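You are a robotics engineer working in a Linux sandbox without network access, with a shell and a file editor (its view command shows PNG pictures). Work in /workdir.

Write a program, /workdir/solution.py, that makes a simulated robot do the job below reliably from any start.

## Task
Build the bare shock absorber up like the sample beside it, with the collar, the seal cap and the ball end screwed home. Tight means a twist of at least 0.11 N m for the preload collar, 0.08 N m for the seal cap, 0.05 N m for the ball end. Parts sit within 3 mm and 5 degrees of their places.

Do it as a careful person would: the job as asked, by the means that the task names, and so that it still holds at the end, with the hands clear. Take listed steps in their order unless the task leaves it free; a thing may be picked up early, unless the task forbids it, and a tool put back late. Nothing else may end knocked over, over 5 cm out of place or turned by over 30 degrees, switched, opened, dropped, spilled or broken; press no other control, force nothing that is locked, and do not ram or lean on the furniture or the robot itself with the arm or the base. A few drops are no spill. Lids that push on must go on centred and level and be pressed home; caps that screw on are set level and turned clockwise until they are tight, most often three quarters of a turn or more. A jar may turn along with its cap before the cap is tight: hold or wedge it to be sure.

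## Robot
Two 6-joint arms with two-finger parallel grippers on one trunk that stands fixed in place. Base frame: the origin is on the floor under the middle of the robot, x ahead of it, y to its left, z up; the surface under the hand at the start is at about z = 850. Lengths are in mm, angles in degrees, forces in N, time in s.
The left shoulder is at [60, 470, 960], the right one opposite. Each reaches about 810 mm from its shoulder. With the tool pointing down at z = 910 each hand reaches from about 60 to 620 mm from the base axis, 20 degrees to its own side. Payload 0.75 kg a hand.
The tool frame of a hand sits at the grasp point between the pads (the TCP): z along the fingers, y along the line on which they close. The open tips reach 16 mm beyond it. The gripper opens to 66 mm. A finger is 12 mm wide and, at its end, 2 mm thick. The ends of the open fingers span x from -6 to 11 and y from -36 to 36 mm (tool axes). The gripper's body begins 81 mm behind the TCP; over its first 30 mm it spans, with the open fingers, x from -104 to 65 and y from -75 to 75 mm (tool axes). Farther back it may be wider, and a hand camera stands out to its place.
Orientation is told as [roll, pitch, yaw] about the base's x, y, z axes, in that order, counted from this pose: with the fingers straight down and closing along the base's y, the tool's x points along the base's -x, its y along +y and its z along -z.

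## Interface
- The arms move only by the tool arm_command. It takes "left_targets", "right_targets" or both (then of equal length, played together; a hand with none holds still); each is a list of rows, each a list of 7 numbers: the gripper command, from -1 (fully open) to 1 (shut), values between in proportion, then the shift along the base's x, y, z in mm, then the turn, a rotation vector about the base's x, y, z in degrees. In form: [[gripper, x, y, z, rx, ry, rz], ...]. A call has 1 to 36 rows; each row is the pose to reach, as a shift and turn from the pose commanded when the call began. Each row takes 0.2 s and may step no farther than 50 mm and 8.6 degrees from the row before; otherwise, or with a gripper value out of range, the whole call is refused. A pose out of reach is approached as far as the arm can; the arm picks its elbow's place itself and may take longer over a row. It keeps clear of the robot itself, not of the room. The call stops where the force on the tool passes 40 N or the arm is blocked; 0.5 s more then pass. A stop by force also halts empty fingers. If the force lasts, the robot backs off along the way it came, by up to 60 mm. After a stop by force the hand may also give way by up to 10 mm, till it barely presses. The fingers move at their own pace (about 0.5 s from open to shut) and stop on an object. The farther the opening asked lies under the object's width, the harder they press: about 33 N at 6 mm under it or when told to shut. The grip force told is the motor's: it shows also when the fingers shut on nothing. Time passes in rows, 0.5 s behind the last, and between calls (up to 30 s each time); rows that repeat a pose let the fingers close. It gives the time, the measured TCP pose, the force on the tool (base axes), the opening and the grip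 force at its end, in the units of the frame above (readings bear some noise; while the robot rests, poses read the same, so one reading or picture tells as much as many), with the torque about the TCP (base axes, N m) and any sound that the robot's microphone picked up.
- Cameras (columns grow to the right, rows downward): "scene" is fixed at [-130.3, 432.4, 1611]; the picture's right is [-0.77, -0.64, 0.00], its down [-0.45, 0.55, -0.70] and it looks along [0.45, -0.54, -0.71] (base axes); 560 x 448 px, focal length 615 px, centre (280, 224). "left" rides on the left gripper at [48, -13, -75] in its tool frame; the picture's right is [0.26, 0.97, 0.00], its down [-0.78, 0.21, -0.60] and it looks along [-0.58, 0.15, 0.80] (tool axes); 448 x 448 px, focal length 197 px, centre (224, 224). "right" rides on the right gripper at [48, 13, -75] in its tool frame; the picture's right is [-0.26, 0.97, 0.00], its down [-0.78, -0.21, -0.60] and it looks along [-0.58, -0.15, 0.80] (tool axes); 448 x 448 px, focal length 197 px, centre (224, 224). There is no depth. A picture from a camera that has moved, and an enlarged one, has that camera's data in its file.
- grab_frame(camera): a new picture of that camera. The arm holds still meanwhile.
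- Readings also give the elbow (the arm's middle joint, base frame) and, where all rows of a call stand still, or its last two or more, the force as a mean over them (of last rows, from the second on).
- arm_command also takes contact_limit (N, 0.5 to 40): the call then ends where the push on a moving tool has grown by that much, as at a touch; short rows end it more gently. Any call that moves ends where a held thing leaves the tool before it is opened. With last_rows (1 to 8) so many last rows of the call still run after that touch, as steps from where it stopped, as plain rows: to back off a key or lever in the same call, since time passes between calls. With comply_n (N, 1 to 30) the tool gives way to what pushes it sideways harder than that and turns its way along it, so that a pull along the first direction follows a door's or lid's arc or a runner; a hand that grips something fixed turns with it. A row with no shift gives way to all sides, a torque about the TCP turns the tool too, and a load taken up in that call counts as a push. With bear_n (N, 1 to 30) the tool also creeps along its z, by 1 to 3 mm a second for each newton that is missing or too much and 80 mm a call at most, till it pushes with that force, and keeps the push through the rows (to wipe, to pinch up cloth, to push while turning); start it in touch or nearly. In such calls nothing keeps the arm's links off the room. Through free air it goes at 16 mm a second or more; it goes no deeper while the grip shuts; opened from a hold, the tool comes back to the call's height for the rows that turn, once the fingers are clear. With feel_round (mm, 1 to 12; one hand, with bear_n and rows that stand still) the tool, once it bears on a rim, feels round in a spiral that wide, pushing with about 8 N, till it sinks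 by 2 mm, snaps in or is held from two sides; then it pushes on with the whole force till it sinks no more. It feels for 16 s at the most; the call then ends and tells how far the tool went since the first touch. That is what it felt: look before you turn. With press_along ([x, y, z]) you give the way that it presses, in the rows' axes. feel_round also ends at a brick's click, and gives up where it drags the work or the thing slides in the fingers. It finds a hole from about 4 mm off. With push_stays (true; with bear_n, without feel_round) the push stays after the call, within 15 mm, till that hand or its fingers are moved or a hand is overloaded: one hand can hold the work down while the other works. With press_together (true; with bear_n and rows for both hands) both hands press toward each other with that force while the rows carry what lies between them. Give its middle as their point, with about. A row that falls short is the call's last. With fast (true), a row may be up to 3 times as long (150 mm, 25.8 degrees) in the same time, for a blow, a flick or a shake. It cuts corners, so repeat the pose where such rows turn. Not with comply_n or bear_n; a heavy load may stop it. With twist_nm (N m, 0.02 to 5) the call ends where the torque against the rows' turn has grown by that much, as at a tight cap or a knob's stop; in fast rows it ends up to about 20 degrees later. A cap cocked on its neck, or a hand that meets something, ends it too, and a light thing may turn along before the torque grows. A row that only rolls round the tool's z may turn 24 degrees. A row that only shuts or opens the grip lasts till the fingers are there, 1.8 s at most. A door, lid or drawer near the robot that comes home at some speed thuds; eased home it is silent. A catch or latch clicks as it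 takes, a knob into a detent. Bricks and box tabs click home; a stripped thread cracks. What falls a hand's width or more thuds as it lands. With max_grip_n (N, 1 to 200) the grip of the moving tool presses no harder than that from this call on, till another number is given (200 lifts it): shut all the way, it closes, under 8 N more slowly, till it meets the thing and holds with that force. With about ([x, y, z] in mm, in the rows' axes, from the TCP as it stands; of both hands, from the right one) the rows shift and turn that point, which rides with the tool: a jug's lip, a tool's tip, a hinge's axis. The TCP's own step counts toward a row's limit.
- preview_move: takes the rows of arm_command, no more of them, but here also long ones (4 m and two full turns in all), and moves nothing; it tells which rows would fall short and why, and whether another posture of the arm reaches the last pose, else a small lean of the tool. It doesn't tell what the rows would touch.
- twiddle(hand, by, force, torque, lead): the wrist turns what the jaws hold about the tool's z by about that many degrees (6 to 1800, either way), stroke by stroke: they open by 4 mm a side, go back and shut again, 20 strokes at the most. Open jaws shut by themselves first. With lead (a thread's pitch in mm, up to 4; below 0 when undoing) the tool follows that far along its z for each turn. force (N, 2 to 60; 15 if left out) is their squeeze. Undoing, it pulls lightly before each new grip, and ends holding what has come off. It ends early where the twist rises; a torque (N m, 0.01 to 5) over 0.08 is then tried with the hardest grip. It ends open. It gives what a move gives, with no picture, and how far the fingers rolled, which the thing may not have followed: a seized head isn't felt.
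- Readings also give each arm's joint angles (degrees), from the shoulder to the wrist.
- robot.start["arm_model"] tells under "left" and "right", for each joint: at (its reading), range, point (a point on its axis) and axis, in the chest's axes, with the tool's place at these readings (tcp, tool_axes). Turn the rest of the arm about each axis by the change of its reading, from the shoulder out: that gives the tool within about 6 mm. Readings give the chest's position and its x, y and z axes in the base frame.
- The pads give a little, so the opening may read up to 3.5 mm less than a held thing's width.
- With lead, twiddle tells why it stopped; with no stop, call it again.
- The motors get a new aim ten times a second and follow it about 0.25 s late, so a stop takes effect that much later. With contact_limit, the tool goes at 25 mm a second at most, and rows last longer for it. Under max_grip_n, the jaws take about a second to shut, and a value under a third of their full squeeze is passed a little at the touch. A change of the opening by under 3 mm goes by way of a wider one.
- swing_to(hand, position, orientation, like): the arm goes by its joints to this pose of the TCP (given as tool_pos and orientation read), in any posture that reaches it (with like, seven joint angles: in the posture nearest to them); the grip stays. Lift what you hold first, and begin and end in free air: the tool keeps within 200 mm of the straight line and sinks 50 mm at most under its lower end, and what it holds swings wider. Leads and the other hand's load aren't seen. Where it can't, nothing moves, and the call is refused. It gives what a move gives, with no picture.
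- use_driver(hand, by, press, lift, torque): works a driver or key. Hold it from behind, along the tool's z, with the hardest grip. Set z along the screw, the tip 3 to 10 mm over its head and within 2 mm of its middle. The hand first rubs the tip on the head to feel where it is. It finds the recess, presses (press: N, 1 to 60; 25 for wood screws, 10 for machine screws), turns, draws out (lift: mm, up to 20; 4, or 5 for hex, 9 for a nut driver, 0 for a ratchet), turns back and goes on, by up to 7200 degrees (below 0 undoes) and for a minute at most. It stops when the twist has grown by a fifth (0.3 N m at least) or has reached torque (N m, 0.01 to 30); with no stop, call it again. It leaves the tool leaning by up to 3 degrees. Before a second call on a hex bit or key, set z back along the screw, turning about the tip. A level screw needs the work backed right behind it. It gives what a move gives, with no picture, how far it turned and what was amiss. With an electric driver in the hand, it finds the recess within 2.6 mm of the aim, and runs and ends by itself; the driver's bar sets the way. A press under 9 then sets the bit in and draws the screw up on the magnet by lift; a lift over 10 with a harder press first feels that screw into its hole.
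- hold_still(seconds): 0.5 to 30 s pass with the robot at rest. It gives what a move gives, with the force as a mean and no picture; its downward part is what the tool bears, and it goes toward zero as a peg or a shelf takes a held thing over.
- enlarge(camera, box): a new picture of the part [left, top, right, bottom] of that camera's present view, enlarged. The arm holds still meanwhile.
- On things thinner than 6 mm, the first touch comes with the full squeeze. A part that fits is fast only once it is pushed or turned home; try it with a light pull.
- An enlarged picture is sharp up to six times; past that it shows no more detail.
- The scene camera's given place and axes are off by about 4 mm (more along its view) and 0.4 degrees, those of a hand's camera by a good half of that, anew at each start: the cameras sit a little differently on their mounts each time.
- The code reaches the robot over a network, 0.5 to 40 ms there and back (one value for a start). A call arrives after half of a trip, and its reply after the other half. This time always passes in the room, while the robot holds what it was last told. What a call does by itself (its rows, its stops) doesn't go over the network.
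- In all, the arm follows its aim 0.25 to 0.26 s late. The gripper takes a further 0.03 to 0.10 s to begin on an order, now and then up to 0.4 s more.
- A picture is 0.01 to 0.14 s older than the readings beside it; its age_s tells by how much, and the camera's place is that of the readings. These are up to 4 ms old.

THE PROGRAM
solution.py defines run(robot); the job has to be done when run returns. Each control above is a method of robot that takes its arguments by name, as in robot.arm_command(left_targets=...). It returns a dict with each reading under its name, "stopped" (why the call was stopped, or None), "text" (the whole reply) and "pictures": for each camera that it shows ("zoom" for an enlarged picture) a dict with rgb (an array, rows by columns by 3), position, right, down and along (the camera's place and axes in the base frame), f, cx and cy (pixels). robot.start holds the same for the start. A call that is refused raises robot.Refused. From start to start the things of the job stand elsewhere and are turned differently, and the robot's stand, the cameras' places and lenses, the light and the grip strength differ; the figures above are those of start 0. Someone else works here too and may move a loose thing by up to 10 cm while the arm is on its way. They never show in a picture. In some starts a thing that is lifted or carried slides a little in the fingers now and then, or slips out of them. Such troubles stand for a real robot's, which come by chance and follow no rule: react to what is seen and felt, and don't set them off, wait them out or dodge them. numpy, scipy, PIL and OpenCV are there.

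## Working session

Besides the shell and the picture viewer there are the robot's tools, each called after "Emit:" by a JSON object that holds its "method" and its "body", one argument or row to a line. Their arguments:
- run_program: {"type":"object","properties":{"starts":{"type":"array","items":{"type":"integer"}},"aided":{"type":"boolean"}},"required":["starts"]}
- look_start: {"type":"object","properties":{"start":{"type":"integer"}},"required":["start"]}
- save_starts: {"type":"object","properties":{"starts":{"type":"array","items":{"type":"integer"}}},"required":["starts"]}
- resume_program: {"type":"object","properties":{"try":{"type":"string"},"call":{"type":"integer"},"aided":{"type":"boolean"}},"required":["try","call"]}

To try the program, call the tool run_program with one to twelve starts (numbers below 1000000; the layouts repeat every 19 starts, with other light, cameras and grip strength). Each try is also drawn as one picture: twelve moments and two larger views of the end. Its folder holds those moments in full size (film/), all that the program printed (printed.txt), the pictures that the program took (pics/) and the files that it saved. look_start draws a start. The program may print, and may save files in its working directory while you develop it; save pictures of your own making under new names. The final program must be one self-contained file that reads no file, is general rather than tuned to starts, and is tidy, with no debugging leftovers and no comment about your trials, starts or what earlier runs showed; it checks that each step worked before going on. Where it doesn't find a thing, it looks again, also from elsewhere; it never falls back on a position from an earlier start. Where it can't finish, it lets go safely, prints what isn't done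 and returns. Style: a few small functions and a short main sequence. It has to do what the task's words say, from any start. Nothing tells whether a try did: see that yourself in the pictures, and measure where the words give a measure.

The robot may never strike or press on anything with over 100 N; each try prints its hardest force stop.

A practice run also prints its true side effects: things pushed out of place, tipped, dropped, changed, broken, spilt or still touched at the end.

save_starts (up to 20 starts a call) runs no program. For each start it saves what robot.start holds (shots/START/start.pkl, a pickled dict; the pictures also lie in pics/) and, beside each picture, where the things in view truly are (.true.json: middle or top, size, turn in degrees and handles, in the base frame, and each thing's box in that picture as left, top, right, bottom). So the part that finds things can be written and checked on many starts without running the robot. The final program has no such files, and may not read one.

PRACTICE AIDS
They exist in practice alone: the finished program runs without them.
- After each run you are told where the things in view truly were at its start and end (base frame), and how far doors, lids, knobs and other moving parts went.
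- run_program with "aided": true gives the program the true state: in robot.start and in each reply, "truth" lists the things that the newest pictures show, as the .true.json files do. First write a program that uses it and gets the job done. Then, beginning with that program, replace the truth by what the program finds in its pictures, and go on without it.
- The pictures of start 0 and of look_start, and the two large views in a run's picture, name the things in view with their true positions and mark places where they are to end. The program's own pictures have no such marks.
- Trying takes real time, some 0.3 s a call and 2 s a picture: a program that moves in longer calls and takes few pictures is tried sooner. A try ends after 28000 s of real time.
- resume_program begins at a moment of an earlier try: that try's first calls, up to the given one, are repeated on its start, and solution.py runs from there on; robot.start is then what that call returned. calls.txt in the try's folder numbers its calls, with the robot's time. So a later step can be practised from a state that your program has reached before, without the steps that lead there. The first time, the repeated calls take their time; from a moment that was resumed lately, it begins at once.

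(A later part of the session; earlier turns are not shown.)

Emit:
{"method": "run_program", "body": {
  "starts": [5000,5001,5002,5003,5004,5005,5006,5007,5008,5009,5010,5011]
}}

```text
start 5000: the program ran to its end; ended at 992 s after 728 calls; force stops 0; side effects: none; picture: runs/039_start5000/film.png
truly, at the start (base frame, mm): bump stop middle [292.0, -98.0, 855.0], turned 8.0 degrees; spacer ring middle [373.0, 448.0, 854.0], turned -94.0 degrees; shock spring middle [250.0, 54.0, 882.0], turned 121.0 degrees; spring cup middle [299.0, 343.0, 856.0], turned -17.0 degrees; preload collar middle [400.0, 158.0, 854.0], turned -31.0 degrees; seal cap middle [381.0, 309.0, 856.0], turned 131.0 degrees; ball end middle [409.0, -56.0, 864.0], turned -71.0 degrees; steering wheel middle [516.0, 306.0, 1002.0], turned to 0.0 degrees (shut 0.0, open 35.0); steering trim knob middle [557.0, 318.0, 1043.0], turned to -0.0 degrees (shut -90.0, open 90.0); transmitter power switch middle [557.0, 367.0, 1042.0], slid to 0.0 (shut 0.0, open 8.0); yellow-ringed spare front wheel middle [510.0, 200.0, 867.0], turned -90.0 degrees; truing lever middle [576.0, 53.0, 1005.0], turned to -0.0 degrees (shut 0.0, open 28.0); radio transmitter middle [560.0, 332.0, 966.0], turned -90.0 degrees; truer switch middle [544.0, 104.0, 890.0], slid to 0.0 (shut 0.0, open 12.0); sanding block middle [540.0, -165.0, 865.0], turned 0.0 degrees; truer arbor middle [583.0, 30.0, 920.0], turned to -0.0 degrees (shut 0.0, open 360.0)
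truly, at the end (base frame, mm): bump stop middle [325.0, 130.0, 947.0], turned 40.0 degrees; spacer ring middle [325.0, 130.0, 897.0], turned -54.0 degrees; shock spring middle [325.0, 129.0, 933.0], turned 131.0 degrees; spring cup middle [325.0, 130.0, 968.0], turned -41.0 degrees; preload collar middle [325.0, 130.0, 888.0], turned 98.0 degrees; seal cap middle [325.0, 130.0, 936.0], turned -109.0 degrees; ball end middle [325.0, 130.0, 988.0], turned -20.0 degrees; transmitter power switch middle [557.0, 367.0, 1042.0], slid to 0.0 (shut 0.0, open 8.0); steering wheel middle [516.0, 306.0, 1002.0], turned to 0.0 degrees (shut 0.0, open 35.0); steering trim knob middle [557.0, 318.0, 1043.0], turned to -0.0 degrees (shut -90.0, open 90.0); radio transmitter middle [560.0, 332.0, 966.0], turned -90.0 degrees
truly, parts that move: steering wheel turns from 0 (shut) to 35 (open) degrees: 0 at the start, 0 to 0 on the way, 0 at the end; steering trim knob turns from -90 (shut) to 90 (open) degrees: -0 at the start, -0 to -0 on the way, -0 at the end; transmitter power switch slides from 0 (shut) to 8 (open) mm: 0 at the start, 0 to 0 on the way, 0 at the end; truing lever turns from 0 (shut) to 28 (open) degrees: -0 at the start, -0 to -0 on the way, -0 at the end; truer switch slides from 0 (shut) to 12 (open) mm: 0 at the start, 0 to 0 on the way, 0 at the end; truer arbor turns from 0 (shut) to 360 (open) degrees: -0 at the start, -0 to -0 on the way, -0 at the end; throttle trigger turns from 0 (shut) to 24 (open) degrees: -0 at the start, -0 to -0 on the way, -0 at the end; pack D connector turns from 0 (shut) to 40 (open) degrees: -0 at the start, -0 to -0 on the way, -0 at the end
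The preload collar is screwed home with 0.22 N m.
The seal cap is screwed home with 0.19 N m.
Trying again: stopped in row 3 (left hand): the held thing left the tool; the commanded pose is now the measured one.
Trying again: the fingers missed the bump stop.
Trying again: the left arm was held up.
Trying again: the left arm was held up.
Trying again: the left arm was held up.
Trying again: the left arm was held up.
Trying again: the left arm was held up.
Trying again: the left arm was held up.
The ball end is screwed home with 0.11 N m.
The shock absorber is built.

start 5001: the program ran to its end; ended at 852 s after 686 calls; force stops 0; side effects: none; picture: runs/039_start5001/film.png
truly, at the start (base frame, mm): bump stop middle [404.0, 86.0, 855.0], turned -111.0 degrees; spacer ring middle [320.0, 29.0, 854.0], turned -171.0 degrees; shock spring middle [308.0, -33.0, 882.0], turned 98.0 degrees; spring cup middle [409.0, 239.0, 856.0], turned 109.0 degrees; preload collar middle [454.0, 24.0, 854.0], turned 99.0 degrees; seal cap middle [453.0, 115.0, 856.0], turned -36.0 degrees; ball end middle [345.0, -75.0, 864.0], turned -67.0 degrees; steering wheel middle [516.0, 306.0, 1002.0], turned to 0.0 degrees (shut 0.0, open 35.0); truing lever middle [576.0, 53.0, 1005.0], turned to -0.0 degrees (shut 0.0, open 28.0); yellow-ringed spare front wheel middle [510.0, 200.0, 867.0], turned -90.0 degrees; steering trim knob middle [557.0, 318.0, 1043.0], turned to -0.0 degrees (shut -90.0, open 90.0); truer switch middle [544.0, 104.0, 890.0], slid to 0.0 (shut 0.0, open 12.0); truer arbor middle [583.0, 30.0, 920.0], turned to -0.0 degrees (shut 0.0, open 360.0); sanding block middle [540.0, -165.0, 865.0], turned 0.0 degrees; radio transmitter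 middle [560.0, 332.0, 966.0], turned -90.0 degrees; tyre truer middle [600.0, 30.0, 910.0], turned -90.0 degrees
truly, at the end (base frame, mm): bump stop middle [325.0, 130.0, 947.0], turned -106.0 degrees; spacer ring middle [325.0, 130.0, 897.0], turned -132.0 degrees; shock spring middle [326.0, 129.0, 933.0], turned 105.0 degrees; spring cup middle [325.0, 130.0, 968.0], turned -167.0 degrees; preload collar middle [325.0, 130.0, 888.0], turned -170.0 degrees; seal cap middle [325.0, 130.0, 936.0], turned 73.0 degrees; ball end middle [325.0, 130.0, 988.0], turned -136.0 degrees; steering wheel middle [516.0, 306.0, 1002.0], turned to 0.0 degrees (shut 0.0, open 35.0); steering trim knob middle [557.0, 318.0, 1043.0], turned to -0.0 degrees (shut -90.0, open 90.0); radio transmitter middle [560.0, 332.0, 966.0], turned -90.0 degrees
truly, parts that move: steering wheel turns from 0 (shut) to 35 (open) degrees: 0 at the start, 0 to 0 on the way, 0 at the end; truing lever turns from 0 (shut) to 28 (open) degrees: -0 at the start, -0 to -0 on the way, -0 at the end; steering trim knob turns from -90 (shut) to 90 (open) degrees: -0 at the start, -0 to -0 on the way, -0 at the end; truer switch slides from 0 (shut) to 12 (open) mm: 0 at the start, 0 to 0 on the way, 0 at the end; truer arbor turns from 0 (shut) to 360 (open) degrees: -0 at the start, -0 to -0 on the way, -0 at the end
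Trying again: the preload collar does not show under the hand.
The preload collar is screwed home with 0.28 N m.
The seal cap is screwed home with 0.17 N m.
The ball end is screwed home with 0.12 N m.
The shock absorber is built.

start 5002: the program ran to its end; ended at 1234 s after 853 calls; force stops 0; side effects: none; picture: runs/039_start5002/film.png
truly, at the start (base frame, mm): bump stop middle [370.0, 137.0, 855.0], turned 58.0 degrees; spacer ring middle [515.0, 176.0, 854.0], turned -62.0 degrees; shock spring middle [461.0, -78.0, 882.0], turned -45.0 degrees; spring cup middle [358.0, 342.0, 856.0], turned 78.0 degrees; preload collar middle [553.0, 18.0, 854.0], turned 127.0 degrees; seal cap middle [505.0, 222.0, 856.0], turned -178.0 degrees; ball end middle [349.0, 15.0, 864.0], turned -39.0 degrees; steering wheel middle [616.0, 206.0, 1002.0], turned to 0.0 degrees (shut 0.0, open 35.0); steering trim knob middle [657.0, 218.0, 1043.0], turned to -0.0 degrees (shut -90.0, open 90.0); truing lever middle [676.0, -47.0, 1005.0], turned to -0.0 degrees (shut 0.0, open 28.0); transmitter power switch middle [657.0, 267.0, 1042.0], slid to 0.0 (shut 0.0, open 8.0); yellow-ringed spare front wheel middle [610.0, 100.0, 867.0], turned -90.0 degrees
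truly, at the end (base frame, mm): bump stop middle [425.0, 30.0, 947.0], turned -140.0 degrees; spacer ring middle [425.0, 30.0, 897.0], turned -22.0 degrees; shock spring middle [425.0, 30.0, 933.0], turned -32.0 degrees; spring cup middle [425.0, 30.0, 968.0], turned 53.0 degrees; preload collar middle [425.0, 30.0, 888.0], turned 157.0 degrees; seal cap middle [425.0, 30.0, 936.0], turned -174.0 degrees; ball end middle [425.0, 30.0, 988.0], turned -144.0 degrees; transmitter power switch middle [657.0, 267.0, 1042.0], slid to 0.0 (shut 0.0, open 8.0)
truly, parts that move: steering wheel turns from 0 (shut) to 35 (open) degrees: 0 at the start, 0 to 0 on the way, 0 at the end; steering trim knob turns from -90 (shut) to 90 (open) degrees: -0 at the start, -0 to -0 on the way, -0 at the end; truing lever turns from 0 (shut) to 28 (open) degrees: -0 at the start, -0 to -0 on the way, -0 at the end; transmitter power switch slides from 0 (shut) to 8 (open) mm: 0 at the start, 0 to 0 on the way, 0 at the end; truer switch slides from 0 (shut) to 12 (open) mm: 0 at the start, 0 to 0 on the way, 0 at the end; truer arbor turns from 0 (shut) to 360 (open) degrees: -0 at the start, -0 to -0 on the way, -0 at the end; throttle trigger turns from 0 (shut) to 24 (open) degrees: -0 at the start, -0 to -0 on the way, -0 at the end; pack C connector turns from 0 (shut) to 40 (open) degrees: -0 at the start, -0 to -0 on the way, -0 at the end
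The preload collar is screwed home with 0.31 N m.
The seal cap is screwed home with 0.15 N m.
Trying again: the bump stop has tilted between the fingers.
Trying again: the bump stop does not show under the hand.
The ball end is screwed home with 0.16 N m.
The shock absorber is built.

start 5003: the program ran to its end; ended at 881 s after 666 calls; force stops 0; side effects: none; picture: runs/039_start5003/film.png
truly, at the start (base frame, mm): bump stop middle [436.0, 125.0, 855.0], turned -42.0 degrees; spacer ring middle [374.0, 342.0, 854.0], turned 124.0 degrees; shock spring middle [423.0, -44.0, 882.0], turned 5.0 degrees; spring cup middle [429.0, 380.0, 856.0], turned 45.0 degrees; preload collar middle [314.0, 42.0, 854.0], turned 111.0 degrees; seal cap middle [446.0, 70.0, 856.0], turned 50.0 degrees; ball end middle [250.0, 98.0, 864.0], turned -26.0 degrees; steering wheel middle [516.0, 306.0, 1002.0], turned to 0.0 degrees (shut 0.0, open 35.0); steering trim knob middle [557.0, 318.0, 1043.0], turned to -0.0 degrees (shut -90.0, open 90.0); transmitter power switch middle [557.0, 367.0, 1042.0], slid to 0.0 (shut 0.0, open 8.0); truing lever middle [576.0, 53.0, 1005.0], turned to -0.0 degrees (shut 0.0, open 28.0); radio transmitter middle [560.0, 332.0, 966.0], turned -90.0 degrees; yellow-ringed spare front wheel middle [510.0, 200.0, 867.0], turned -90.0 degrees; sanding block middle [540.0, -165.0, 865.0], turned 0.0 degrees; truer arbor middle [583.0, 30.0, 920.0], turned to -0.0 degrees (shut 0.0, open 360.0); truer switch middle [544.0, 104.0, 890.0], slid to 0.0 (shut 0.0, open 12.0)
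truly, at the end (base frame, mm): bump stop middle [325.0, 130.0, 947.0], turned 58.0 degrees; spacer ring middle [325.0, 130.0, 897.0], turned 23.0 degrees; shock spring middle [325.0, 130.0, 933.0], turned 161.0 degrees; spring cup middle [325.0, 129.0, 968.0], turned 160.0 degrees; preload collar middle [325.0, 130.0, 888.0], turned 121.0 degrees; seal cap middle [325.0, 130.0, 936.0], turned -163.0 degrees; ball end middle [325.0, 130.0, 988.0], turned -62.0 degrees; transmitter power switch middle [557.0, 367.0, 1042.0], slid to 0.0 (shut 0.0, open 8.0); steering wheel middle [516.0, 306.0, 1002.0], turned to 0.0 degrees (shut 0.0, open 35.0); steering trim knob middle [557.0, 318.0, 1043.0], turned to -0.0 degrees (shut -90.0, open 90.0); radio transmitter middle [560.0, 332.0, 966.0], turned -90.0 degrees; red charging lead middle [573.0, 535.0, 853.0]; black charging lead middle [576.0, 542.0, 854.0]
truly, parts that move: steering wheel turns from 0 (shut) to 35 (open) degrees: 0 at the start, 0 to 0 on the way, 0 at the end; steering trim knob turns from -90 (shut) to 90 (open) degrees: -0 at the start, -0 to -0 on the way, -0 at the end; transmitter power switch slides from 0 (shut) to 8 (open) mm: 0 at the start, 0 to 0 on the way, 0 at the end; truing lever turns from 0 (shut) to 28 (open) degrees: -0 at the start, -0 to -0 on the way, -0 at the end; truer arbor turns from 0 (shut) to 360 (open) degrees: -0 at the start, -0 to -0 on the way, -0 at the end; truer switch slides from 0 (shut) to 12 (open) mm: 0 at the start, 0 to 0 on the way, 0 at the end; throttle trigger turns from 0 (shut) to 24 (open) degrees: -0 at the start, -0 to -0 on the way, -0 at the end
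The preload collar is screwed home with 0.41 N m.
Trying again: the seal cap does not go down.
The seal cap is screwed home with 0.25 N m.
The ball end is screwed home with 0.14 N m.
The shock absorber is built.

start 5004: the program ran to its end; ended at 898 s after 672 calls; force stops 0; side effects: none; picture: runs/039_start5004/film.png
truly, at the start (base frame, mm): bump stop middle [468.0, -220.0, 855.0], turned -133.0 degrees; spacer ring middle [360.0, 100.0, 854.0], turned -63.0 degrees; shock spring middle [431.0, -125.0, 882.0], turned -87.0 degrees; spring cup middle [398.0, 155.0, 856.0], turned 29.0 degrees; preload collar middle [477.0, -111.0, 854.0], turned -180.0 degrees; seal cap middle [447.0, -52.0, 856.0], turned 46.0 degrees; ball end middle [315.0, -40.0, 864.0], turned 161.0 degrees; steering wheel middle [566.0, 56.0, 1002.0], turned to 0.0 degrees (shut 0.0, open 35.0); steering trim knob middle [607.0, 68.0, 1043.0], turned to -0.0 degrees (shut -90.0, open 90.0); transmitter power switch middle [607.0, 117.0, 1042.0], slid to 0.0 (shut 0.0, open 8.0); truing lever middle [626.0, -197.0, 1005.0], turned to -0.0 degrees (shut 0.0, open 28.0); radio transmitter middle [610.0, 82.0, 966.0], turned -90.0 degrees; truer switch middle [594.0, -146.0, 890.0], slid to 0.0 (shut 0.0, open 12.0); yellow-ringed spare front wheel middle [560.0, -50.0, 867.0], turned -90.0 degrees; truer arbor middle [633.0, -220.0, 920.0], turned to -0.0 degrees (shut 0.0, open 360.0); tyre truer middle [650.0, -220.0, 910.0], turned -90.0 degrees
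truly, at the end (base frame, mm): bump stop middle [375.0, -120.0, 947.0], turned 96.0 degrees; spacer ring middle [375.0, -120.0, 897.0], turned -61.0 degrees; shock spring middle [375.0, -120.0, 933.0], turned 151.0 degrees; spring cup middle [375.0, -120.0, 968.0], turned -54.0 degrees; preload collar middle [375.0, -120.0, 888.0], turned 61.0 degrees; seal cap middle [375.0, -120.0, 936.0], turned -104.0 degrees; ball end middle [375.0, -120.0, 988.0], turned -13.0 degrees; pack C connector middle [556.0, 489.0, 879.0], turned to -0.0 degrees (shut 0.0, open 40.0); battery pack middle [556.0, 503.0, 869.0], turned -90.0 degrees; sanding block middle [590.0, -415.0, 865.0], turned 0.0 degrees
truly, parts that move: steering wheel turns from 0 (shut) to 35 (open) degrees: 0 at the start, 0 to 0 on the way, 0 at the end; steering trim knob turns from -90 (shut) to 90 (open) degrees: -0 at the start, -0 to -0 on the way, -0 at the end; transmitter power switch slides from 0 (shut) to 8 (open) mm: 0 at the start, 0 to 0 on the way, 0 at the end; truing lever turns from 0 (shut) to 28 (open) degrees: -0 at the start, -0 to -0 on the way, -0 at the end; truer switch slides from 0 (shut) to 12 (open) mm: 0 at the start, 0 to 0 on the way, 0 at the end; truer arbor turns from 0 (shut) to 360 (open) degrees: -0 at the start, -0 to -0 on the way, -0 at the end; pack C connector turns from 0 (shut) to 40 (open) degrees: -0 at the start, -0 to -0 on the way, -0 at the end; throttle trigger turns from 0 (shut) to 24 (open) degrees: -0 at the start, -0 to -0 on the way, -0 at the end
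The preload collar is screwed home with 0.31 N m.
The seal cap is screwed home with 0.16 N m.
The ball end is screwed home with 0.11 N m.
The shock absorber is built.

start 5005: the program ran to its end; ended at 919 s after 690 calls; force stops 0; side effects: none; picture: runs/039_start5005/film.png
truly, at the start (base frame, mm): bump stop middle [233.0, 177.0, 855.0], turned 70.0 degrees; spacer ring middle [403.0, 104.0, 854.0], turned -141.0 degrees; shock spring middle [446.0, -188.0, 882.0], turned 165.0 degrees; spring cup middle [346.0, 236.0, 856.0], turned 5.0 degrees; preload collar middle [244.0, 79.0, 854.0], turned -172.0 degrees; seal cap middle [333.0, 335.0, 856.0], turned -9.0 degrees; ball end middle [300.0, 176.0, 864.0], turned -102.0 degrees; steering wheel middle [516.0, 206.0, 1002.0], turned to 0.0 degrees (shut 0.0, open 35.0); steering trim knob middle [557.0, 218.0, 1043.0], turned to -0.0 degrees (shut -90.0, open 90.0); transmitter power switch middle [557.0, 267.0, 1042.0], slid to 0.0 (shut 0.0, open 8.0); radio transmitter middle [560.0, 232.0, 966.0], turned -90.0 degrees; throttle trigger middle [560.0, 259.0, 951.0], turned to -0.0 degrees (shut 0.0, open 24.0); truing lever middle [576.0, -47.0, 1005.0], turned to -0.0 degrees (shut 0.0, open 28.0); yellow-ringed spare front wheel middle [510.0, 100.0, 867.0], turned -90.0 degrees; truer switch middle [544.0, 4.0, 890.0], slid to 0.0 (shut 0.0, open 12.0); truer arbor middle [583.0, -70.0, 920.0], turned to -0.0 degrees (shut 0.0, open 360.0)
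truly, at the end (base frame, mm): bump stop middle [325.0, 30.0, 947.0], turned 79.0 degrees; spacer ring middle [325.0, 30.0, 897.0], turned -133.0 degrees; shock spring middle [325.0, 30.0, 933.0], turned 172.0 degrees; spring cup middle [325.0, 30.0, 968.0], turned -8.0 degrees; preload collar middle [325.0, 30.0, 888.0], turned -120.0 degrees; seal cap middle [325.0, 30.0, 936.0], turned -39.0 degrees; ball end middle [325.0, 30.0, 988.0], turned -115.0 degrees; transmitter power switch middle [557.0, 267.0, 1042.0], slid to 0.0 (shut 0.0, open 8.0); steering wheel middle [516.0, 206.0, 1002.0], turned to 0.0 degrees (shut 0.0, open 35.0); steering trim knob middle [557.0, 218.0, 1043.0], turned to -0.0 degrees (shut -90.0, open 90.0); battery pack middle [506.0, 653.0, 869.0], turned -90.0 degrees; throttle trigger middle [560.0, 259.0, 951.0], turned to -0.0 degrees (shut 0.0, open 24.0); red charging lead middle [573.0, 435.0, 853.0]; radio transmitter middle [560.0, 232.0, 966.0], turned -90.0 degrees; black charging lead middle [576.0, 442.0, 854.0]; sanding block middle [540.0, -265.0, 865.0], turned 0.0 degrees
truly, parts that move: steering wheel turns from 0 (shut) to 35 (open) degrees: 0 at the start, 0 to 0 on the way, 0 at the end; steering trim knob turns from -90 (shut) to 90 (open) degrees: -0 at the start, -0 to -0 on the way, -0 at the end; transmitter power switch slides from 0 (shut) to 8 (open) mm: 0 at the start, 0 to 0 on the way, 0 at the end; throttle trigger turns from 0 (shut) to 24 (open) degrees: -0 at the start, -0 to -0 on the way, -0 at the end; truing lever turns from 0 (shut) to 28 (open) degrees: -0 at the start, -0 to -0 on the way, -0 at the end; truer switch slides from 0 (shut) to 12 (open) mm: 0 at the start, 0 to 0 on the way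, 0 at the end; truer arbor turns from 0 (shut) to 360 (open) degrees: -0 at the start, -0 to -0 on the way, -0 at the end
The preload collar is screwed home with 0.28 N m.
The seal cap is screwed home with 0.23 N m.
The ball end is screwed home with 0.12 N m.
The shock absorber is built.

start 5006: the program ran to its end; ended at 816 s after 642 calls; force stops 0; side effects: none; picture: runs/039_start5006/film.png
truly, at the start (base frame, mm): bump stop middle [397.0, 284.0, 855.0], turned -76.0 degrees; spacer ring middle [484.0, 315.0, 854.0], turned 92.0 degrees; shock spring middle [283.0, 75.0, 882.0], turned 12.0 degrees; spring cup middle [349.0, 255.0, 856.0], turned 106.0 degrees; preload collar middle [475.0, 200.0, 854.0], turned -85.0 degrees; seal cap middle [438.0, 96.0, 856.0], turned -163.0 degrees; ball end middle [296.0, 145.0, 864.0], turned 4.0 degrees; steering wheel middle [566.0, 256.0, 1002.0], turned to 0.0 degrees (shut 0.0, open 35.0); steering trim knob middle [607.0, 268.0, 1043.0], turned to -0.0 degrees (shut -90.0, open 90.0); radio transmitter middle [610.0, 282.0, 966.0], turned -90.0 degrees; charging lead plug middle [565.0, 577.0, 853.0], turned 0.0 degrees; red charging lead middle [623.0, 485.0, 853.0]; black charging lead middle [626.0, 492.0, 854.0]; battery pack middle [556.0, 703.0, 869.0], turned -90.0 degrees; charger stop key middle [744.0, 513.0, 900.0], slid to -0.0 (shut 0.0, open 2.0); yellow-ringed spare front wheel middle [560.0, 150.0, 867.0], turned -90.0 degrees
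truly, at the end (base frame, mm): bump stop middle [375.0, 80.0, 947.0], turned -126.0 degrees; spacer ring middle [375.0, 80.0, 897.0], turned -144.0 degrees; shock spring middle [375.0, 80.0, 933.0], turned 2.0 degrees; spring cup middle [375.0, 80.0, 968.0], turned 163.0 degrees; preload collar middle [375.0, 80.0, 888.0], turned -5.0 degrees; seal cap middle [375.0, 80.0, 936.0], turned -80.0 degrees; ball end middle [375.0, 80.0, 988.0], turned 24.0 degrees; steering wheel middle [566.0, 256.0, 1002.0], turned to 0.0 degrees (shut 0.0, open 35.0); steering trim knob middle [607.0, 268.0, 1043.0], turned to -0.0 degrees (shut -90.0, open 90.0); charging lead plug middle [565.0, 577.0, 853.0], turned 0.0 degrees; radio transmitter middle [610.0, 282.0, 966.0], turned -90.0 degrees
truly, parts that move: steering wheel turns from 0 (shut) to 35 (open) degrees: 0 at the start, 0 to 0 on the way, 0 at the end; steering trim knob turns from -90 (shut) to 90 (open) degrees: -0 at the start, -0 to -0 on the way, -0 at the end; charger stop key slides from 0 (shut) to 2 (open) mm: -0 at the start, -0 to -0 on the way, -0 at the end; truing lever turns from 0 (shut) to 28 (open) degrees: -0 at the start, -0 to -0 on the way, -0 at the end; truer arbor turns from 0 (shut) to 360 (open) degrees: -0 at the start, -0 to -0 on the way, -0 at the end; truer switch slides from 0 (shut) to 12 (open) mm: 0 at the start, 0 to 0 on the way, 0 at the end
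The preload collar is screwed home with 0.31 N m.
The seal cap is screwed home with 0.21 N m.
The ball end is screwed home with 0.14 N m.
The shock absorber is built.

start 5007: the program ran to its end; ended at 851 s after 637 calls; force stops 0; side effects: none; picture: runs/039_start5007/film.png
truly, at the start (base frame, mm): bump stop middle [326.0, -75.0, 855.0], turned -93.0 degrees; spacer ring middle [436.0, 383.0, 854.0], turned -2.0 degrees; shock spring middle [411.0, -2.0, 882.0], turned -162.0 degrees; spring cup middle [458.0, 227.0, 856.0], turned 121.0 degrees; preload collar middle [503.0, 46.0, 854.0], turned 107.0 degrees; seal cap middle [374.0, 366.0, 856.0], turned -108.0 degrees; ball end middle [296.0, 121.0, 864.0], turned 66.0 degrees; steering wheel middle [566.0, 256.0, 1002.0], turned to 0.0 degrees (shut 0.0, open 35.0); steering trim knob middle [607.0, 268.0, 1043.0], turned to -0.0 degrees (shut -90.0, open 90.0); transmitter power switch middle [607.0, 317.0, 1042.0], slid to 0.0 (shut 0.0, open 8.0); truing lever middle [626.0, 3.0, 1005.0], turned to -0.0 degrees (shut 0.0, open 28.0); radio transmitter middle [610.0, 282.0, 966.0], turned -90.0 degrees; yellow-ringed spare front wheel middle [560.0, 150.0, 867.0], turned -90.0 degrees; truer arbor middle [633.0, -20.0, 920.0], turned to -0.0 degrees (shut 0.0, open 360.0); sanding block middle [590.0, -215.0, 865.0], turned 0.0 degrees; tyre truer middle [650.0, -20.0, 910.0], turned -90.0 degrees
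truly, at the end (base frame, mm): bump stop middle [375.0, 80.0, 947.0], turned 127.0 degrees; spacer ring middle [375.0, 80.0, 897.0], turned -113.0 degrees; shock spring middle [375.0, 80.0, 933.0], turned 175.0 degrees; spring cup middle [375.0, 80.0, 968.0], turned -175.0 degrees; preload collar middle [375.0, 80.0, 888.0], turned -114.0 degrees; seal cap middle [375.0, 80.0, 936.0], turned -139.0 degrees; ball end middle [375.0, 80.0, 988.0], turned 82.0 degrees; transmitter power switch middle [607.0, 317.0, 1042.0], slid to 0.0 (shut 0.0, open 8.0); steering wheel middle [566.0, 256.0, 1002.0], turned to 0.0 degrees (shut 0.0, open 35.0); steering trim knob middle [607.0, 268.0, 1043.0], turned to -0.0 degrees (shut -90.0, open 90.0); radio transmitter middle [610.0, 282.0, 966.0], turned -90.0 degrees
truly, parts that move: steering wheel turns from 0 (shut) to 35 (open) degrees: 0 at the start, 0 to 0 on the way, 0 at the end; steering trim knob turns from -90 (shut) to 90 (open) degrees: -0 at the start, -0 to -0 on the way, -0 at the end; transmitter power switch slides from 0 (shut) to 8 (open) mm: 0 at the start, 0 to 0 on the way, 0 at the end; truing lever turns from 0 (shut) to 28 (open) degrees: -0 at the start, -0 to -0 on the way, -0 at the end; truer arbor turns from 0 (shut) to 360 (open) degrees: -0 at the start, -0 to -0 on the way, -0 at the end; truer switch slides from 0 (shut) to 12 (open) mm: 0 at the start, 0 to 0 on the way, 0 at the end; pack C connector turns from 0 (shut) to 40 (open) degrees: -0 at the start, -0 to -0 on the way, -0 at the end; charger stop key slides from 0 (shut) to 2 (open) mm: -0 at the start, -0 to -0 on the way, -0 at the end
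The preload collar is screwed home with 0.30 N m.
Trying again: the seal cap does not show under the hand.
The seal cap is screwed home with 0.21 N m.
The ball end is screwed home with 0.12 N m.
The shock absorber is built.

start 5008: the program ran to its end; ended at 863 s after 643 calls; force stops 0; side effects: none; picture: runs/039_start5008/film.png
truly, at the start (base frame, mm): bump stop middle [303.0, 254.0, 855.0], turned 172.0 degrees; spacer ring middle [251.0, 158.0, 854.0], turned 179.0 degrees; shock spring middle [362.0, -180.0, 882.0], turned 79.0 degrees; spring cup middle [299.0, 329.0, 856.0], turned 99.0 degrees; preload collar middle [407.0, -21.0, 854.0], turned 8.0 degrees; seal cap middle [401.0, 125.0, 856.0], turned -112.0 degrees; ball end middle [241.0, 25.0, 864.0], turned -127.0 degrees; steering wheel middle [516.0, 206.0, 1002.0], turned to 0.0 degrees (shut 0.0, open 35.0); steering trim knob middle [557.0, 218.0, 1043.0], turned to -0.0 degrees (shut -90.0, open 90.0); truing lever middle [576.0, -47.0, 1005.0], turned to -0.0 degrees (shut 0.0, open 28.0); transmitter power switch middle [557.0, 267.0, 1042.0], slid to 0.0 (shut 0.0, open 8.0); yellow-ringed spare front wheel middle [510.0, 100.0, 867.0], turned -90.0 degrees; radio transmitter middle [560.0, 232.0, 966.0], turned -90.0 degrees; truer switch middle [544.0, 4.0, 890.0], slid to 0.0 (shut 0.0, open 12.0); truer arbor middle [583.0, -70.0, 920.0], turned to -0.0 degrees (shut 0.0, open 360.0); tyre truer middle [600.0, -70.0, 910.0], turned -90.0 degrees
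truly, at the end (base frame, mm): bump stop middle [325.0, 30.0, 947.0], turned 160.0 degrees; spacer ring middle [325.0, 30.0, 897.0], turned -91.0 degrees; shock spring middle [325.0, 30.0, 933.0], turned -103.0 degrees; spring cup middle [325.0, 30.0, 968.0], turned 66.0 degrees; preload collar middle [325.0, 30.0, 888.0], turned 128.0 degrees; seal cap middle [325.0, 30.0, 936.0], turned -32.0 degrees; ball end middle [325.0, 30.0, 988.0], turned 146.0 degrees; transmitter power switch middle [557.0, 267.0, 1042.0], slid to 0.0 (shut 0.0, open 8.0); steering wheel middle [516.0, 206.0, 1002.0], turned to 0.0 degrees (shut 0.0, open 35.0); steering trim knob middle [557.0, 218.0, 1043.0], turned to -0.0 degrees (shut -90.0, open 90.0); pack C connector middle [506.0, 639.0, 879.0], turned to -0.0 degrees (shut 0.0, open 40.0); battery pack middle [506.0, 653.0, 869.0], turned -90.0 degrees; radio transmitter middle [560.0, 232.0, 966.0], turned -90.0 degrees; red charging lead middle [573.0, 435.0, 853.0]; black charging lead middle [576.0, 442.0, 854.0]; sanding block middle [540.0, -265.0, 865.0], turned 0.0 degrees
truly, parts that move: steering wheel turns from 0 (shut) to 35 (open) degrees: 0 at the start, 0 to 0 on the way, 0 at the end; steering trim knob turns from -90 (shut) to 90 (open) degrees: -0 at the start, -0 to -0 on the way, -0 at the end; truing lever turns from 0 (shut) to 28 (open) degrees: -0 at the start, -0 to -0 on the way, -0 at the end; transmitter power switch slides from 0 (shut) to 8 (open) mm: 0 at the start, 0 to 0 on the way, 0 at the end; truer switch slides from 0 (shut) to 12 (open) mm: 0 at the start, 0 to 0 on the way, 0 at the end; truer arbor turns from 0 (shut) to 360 (open) degrees: -0 at the start, -0 to -0 on the way, -0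 at the end; pack C connector turns from 0 (shut) to 40 (open) degrees: -0 at the start, -0 to -0 on the way, -0 at the end
The preload collar is screwed home with 0.26 N m.
The seal cap is screwed home with 0.22 N m.
The ball end is screwed home with 0.17 N m.
The shock absorber is built.

start 5009: the program ran to its end; ended at 896 s after 679 calls; force stops 0; side effects: none; picture: runs/039_start5009/film.png
truly, at the start (base frame, mm): bump stop middle [388.0, 15.0, 855.0], turned -39.0 degrees; spacer ring middle [469.0, 303.0, 854.0], turned 25.0 degrees; shock spring middle [453.0, -90.0, 882.0], turned 52.0 degrees; spring cup middle [359.0, 334.0, 856.0], turned 140.0 degrees; preload collar middle [447.0, 1.0, 854.0], turned 136.0 degrees; seal cap middle [528.0, 294.0, 856.0], turned -134.0 degrees; ball end middle [460.0, 60.0, 864.0], turned -178.0 degrees; steering wheel middle [616.0, 306.0, 1002.0], turned to 0.0 degrees (shut 0.0, open 35.0); truing lever middle [676.0, 53.0, 1005.0], turned to -0.0 degrees (shut 0.0, open 28.0); yellow-ringed spare front wheel middle [610.0, 200.0, 867.0], turned -90.0 degrees; truer switch middle [644.0, 104.0, 890.0], slid to 0.0 (shut 0.0, open 12.0); steering trim knob middle [657.0, 318.0, 1043.0], turned to -0.0 degrees (shut -90.0, open 90.0)
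truly, at the end (base frame, mm): bump stop middle [425.0, 130.0, 947.0], turned -31.0 degrees; spacer ring middle [425.0, 130.0, 897.0], turned 44.0 degrees; shock spring middle [425.0, 130.0, 933.0], turned 78.0 degrees; spring cup middle [425.0, 130.0, 968.0], turned 116.0 degrees; preload collar middle [425.0, 130.0, 888.0], turned 147.0 degrees; seal cap middle [425.0, 130.0, 936.0], turned -43.0 degrees; ball end middle [425.0, 130.0, 988.0], turned 137.0 degrees; steering wheel middle [616.0, 306.0, 1002.0], turned to 0.0 degrees (shut 0.0, open 35.0); transmitter power switch middle [657.0, 367.0, 1042.0], slid to 0.0 (shut 0.0, open 8.0); steering trim knob middle [657.0, 318.0, 1043.0], turned to -0.0 degrees (shut -90.0, open 90.0)
truly, parts that move: steering wheel turns from 0 (shut) to 35 (open) degrees: 0 at the start, 0 to 0 on the way, 0 at the end; truing lever turns from 0 (shut) to 28 (open) degrees: -0 at the start, -0 to -0 on the way, -0 at the end; truer switch slides from 0 (shut) to 12 (open) mm: 0 at the start, 0 to 0 on the way, 0 at the end; steering trim knob turns from -90 (shut) to 90 (open) degrees: -0 at the start, -0 to -0 on the way, -0 at the end; transmitter power switch slides from 0 (shut) to 8 (open) mm: 0 at the start, 0 to 0 on the way, 0 at the end; truer arbor turns from 0 (shut) to 360 (open) degrees: -0 at the start, -0 to -0 on the way, -0 at the end; throttle trigger turns from 0 (shut) to 24 (open) degrees: -0 at the start, -0 to -0 on the way, -0 at the end
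The preload collar is screwed home with 0.23 N m.
The seal cap is screwed home with 0.26 N m.
The ball end is screwed home with 0.11 N m.
The shock absorber is built.

start 5010: the program ran to its end; ended at 889 s after 667 calls; force stops 0; side effects: none; picture: runs/039_start5010/film.png
truly, at the start (base frame, mm): bump stop middle [344.0, 183.0, 855.0], turned -78.0 degrees; spacer ring middle [551.0, 25.0, 854.0], turned -159.0 degrees; shock spring middle [414.0, -116.0, 882.0], turned 151.0 degrees; spring cup middle [420.0, 421.0, 856.0], turned 11.0 degrees; preload collar middle [545.0, 120.0, 854.0], turned 49.0 degrees; seal cap middle [390.0, 299.0, 856.0], turned -150.0 degrees; ball end middle [341.0, 143.0, 864.0], turned 174.0 degrees; steering wheel middle [616.0, 306.0, 1002.0], turned to 0.0 degrees (shut 0.0, open 35.0); steering trim knob middle [657.0, 318.0, 1043.0], turned to -0.0 degrees (shut -90.0, open 90.0); transmitter power switch middle [657.0, 367.0, 1042.0], slid to 0.0 (shut 0.0, open 8.0); radio transmitter middle [660.0, 332.0, 966.0], turned -90.0 degrees; yellow-ringed spare front wheel middle [610.0, 200.0, 867.0], turned -90.0 degrees; truing lever middle [676.0, 53.0, 1005.0], turned to -0.0 degrees (shut 0.0, open 28.0); truer switch middle [644.0, 104.0, 890.0], slid to 0.0 (shut 0.0, open 12.0)
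truly, at the end (base frame, mm): bump stop middle [425.0, 130.0, 947.0], turned 3.0 degrees; shock spring middle [425.0, 130.0, 933.0], turned 178.0 degrees; spring cup middle [425.0, 130.0, 968.0], turned -23.0 degrees; seal cap middle [425.0, 130.0, 936.0], turned -81.0 degrees; ball end middle [425.0, 130.0, 988.0], turned 79.0 degrees; steering wheel middle [616.0, 306.0, 1002.0], turned to 0.0 degrees (shut 0.0, open 35.0); transmitter power switch middle [657.0, 367.0, 1042.0], slid to 0.0 (shut 0.0, open 8.0); steering trim knob middle [657.0, 318.0, 1043.0], turned to -0.0 degrees (shut -90.0, open 90.0)
truly, parts that move: steering wheel turns from 0 (shut) to 35 (open) degrees: 0 at the start, 0 to 0 on the way, 0 at the end; steering trim knob turns from -90 (shut) to 90 (open) degrees: -0 at the start, -0 to -0 on the way, -0 at the end; transmitter power switch slides from 0 (shut) to 8 (open) mm: 0 at the start, 0 to 0 on the way, 0 at the end; truing lever turns from 0 (shut) to 28 (open) degrees: -0 at the start, -0 to -0 on the way, -0 at the end; truer switch slides from 0 (shut) to 12 (open) mm: 0 at the start, 0 to 0 on the way, 0 at the end; truer arbor turns from 0 (shut) to 360 (open) degrees: -0 at the start, -0 to -0 on the way, -0 at the end
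The preload collar is screwed home with 0.24 N m.
The seal cap is screwed home with 0.29 N m.
The ball end is screwed home with 0.14 N m.
The shock absorber is built.

start 5011: the program ran to its end; ended at 1124 s after 793 calls; force stops 0; side effects: none; picture: runs/039_start5011/film.png
truly, at the start (base frame, mm): bump stop middle [320.0, 44.0, 855.0], turned 24.0 degrees; spacer ring middle [366.0, 216.0, 854.0], turned 7.0 degrees; shock spring middle [347.0, -111.0, 882.0], turned -43.0 degrees; spring cup middle [325.0, 133.0, 856.0], turned -15.0 degrees; preload collar middle [443.0, 49.0, 854.0], turned 83.0 degrees; seal cap middle [498.0, 243.0, 856.0], turned -156.0 degrees; ball end middle [427.0, -82.0, 864.0], turned -175.0 degrees; steering wheel middle [566.0, 156.0, 1002.0], turned to 0.0 degrees (shut 0.0, open 35.0); truing lever middle [625.0, -97.0, 1005.0], turned to -0.0 degrees (shut 0.0, open 28.0); steering trim knob middle [607.0, 168.0, 1043.0], turned to -0.0 degrees (shut -90.0, open 90.0); transmitter power switch middle [607.0, 217.0, 1042.0], slid to 0.0 (shut 0.0, open 8.0); yellow-ringed spare front wheel middle [560.0, 50.0, 867.0], turned -90.0 degrees; radio transmitter middle [610.0, 182.0, 966.0], turned -90.0 degrees; truer arbor middle [633.0, -120.0, 920.0], turned to -0.0 degrees (shut 0.0, open 360.0); truer switch middle [594.0, -46.0, 890.0], slid to 0.0 (shut 0.0, open 12.0); sanding block middle [590.0, -315.0, 865.0], turned 0.0 degrees
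truly, at the end (base frame, mm): bump stop middle [375.0, -20.0, 947.0], turned 14.0 degrees; spacer ring middle [375.0, -20.0, 897.0], turned -6.0 degrees; shock spring middle [375.0, -20.0, 933.0], turned -28.0 degrees; spring cup middle [375.0, -20.0, 968.0], turned -77.0 degrees; preload collar middle [375.0, -20.0, 888.0], turned -167.0 degrees; seal cap middle [375.0, -20.0, 936.0], turned 180.0 degrees; ball end middle [375.0, -20.0, 988.0], turned -76.0 degrees; pack C connector middle [556.0, 589.0, 879.0], turned to -0.0 degrees (shut 0.0, open 40.0); charging lead plug middle [565.0, 477.0, 853.0], turned 0.0 degrees; battery pack middle [557.0, 603.0, 869.0], turned -90.0 degrees; transmitter power switch middle [607.0, 217.0, 1042.0], slid to 0.0 (shut 0.0, open 8.0)
truly, parts that move: steering wheel turns from 0 (shut) to 35 (open) degrees: 0 at the start, 0 to 0 on the way, 0 at the end; truing lever turns from 0 (shut) to 28 (open) degrees: -0 at the start, -0 to -0 on the way, -0 at the end; steering trim knob turns from -90 (shut) to 90 (open) degrees: -0 at the start, -0 to -0 on the way, -0 at the end; transmitter power switch slides from 0 (shut) to 8 (open) mm: 0 at the start, 0 to 0 on the way, 0 at the end; truer arbor turns from 0 (shut) to 360 (open) degrees: -0 at the start, -0 to -0 on the way, -0 at the end; truer switch slides from 0 (shut) to 12 (open) mm: 0 at the start, 0 to 0 on the way, 0 at the end; pack C connector turns from 0 (shut) to 40 (open) degrees: -0 at the start, -0 to -0 on the way, -0 at the end; throttle trigger turns from 0 (shut) to 24 (open) degrees: -0 at the start, -0 to -0 on the way, -0 at the end
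The preload collar is screwed home with 0.25 N m.
The seal cap is screwed home with 0.27 N m.
Trying again: the bump stop does not go down.
Trying again: the ball end does not go down.
The ball end is screwed home with 0.15 N m.
The shock absorber is built.
```

```bash
cd /workdir; ls runs/039_start5000 runs/039_start5000/film; wc -l runs/039_start5000/calls.txt; head -5 runs/039_start5000/calls.txt | cut -c1-400; cat runs/039_start5000/printed.txt; diff solution.py solution_cand1.py && echo same
```

```text
runs/039_start5000:
calls.txt
film
film.png
pics
printed.txt
solution.py

runs/039_start5000/film:
00_0s.png
01_38s.png
02_82s.png
03_128s.png
04_181s.png
05_254s.png
06_313s.png
07_430s.png
08_594s.png
09_737s.png
10_865s.png
11_992s.png
728 runs/039_start5000/calls.txt
1 3.0 s arm_command
2 6.3 s arm_command
3 6.3 s grab_frame
4 18.5 s enlarge
5 21.8 s arm_command
The preload collar is screwed home with 0.22 N m.
The seal cap is screwed home with 0.19 N m.
Trying again: stopped in row 3 (left hand): the held thing left the tool; the commanded pose is now the measured one.
Trying again: the fingers missed the bump stop.
Trying again: the left arm was held up.
Trying again: the left arm was held up.
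Trying again: the left arm was held up.
Trying again: the left arm was held up.
Trying again: the left arm was held up.
Trying again: the left arm was held up.
The ball end is screwed home with 0.11 N m.
The shock absorber is built.
same
```

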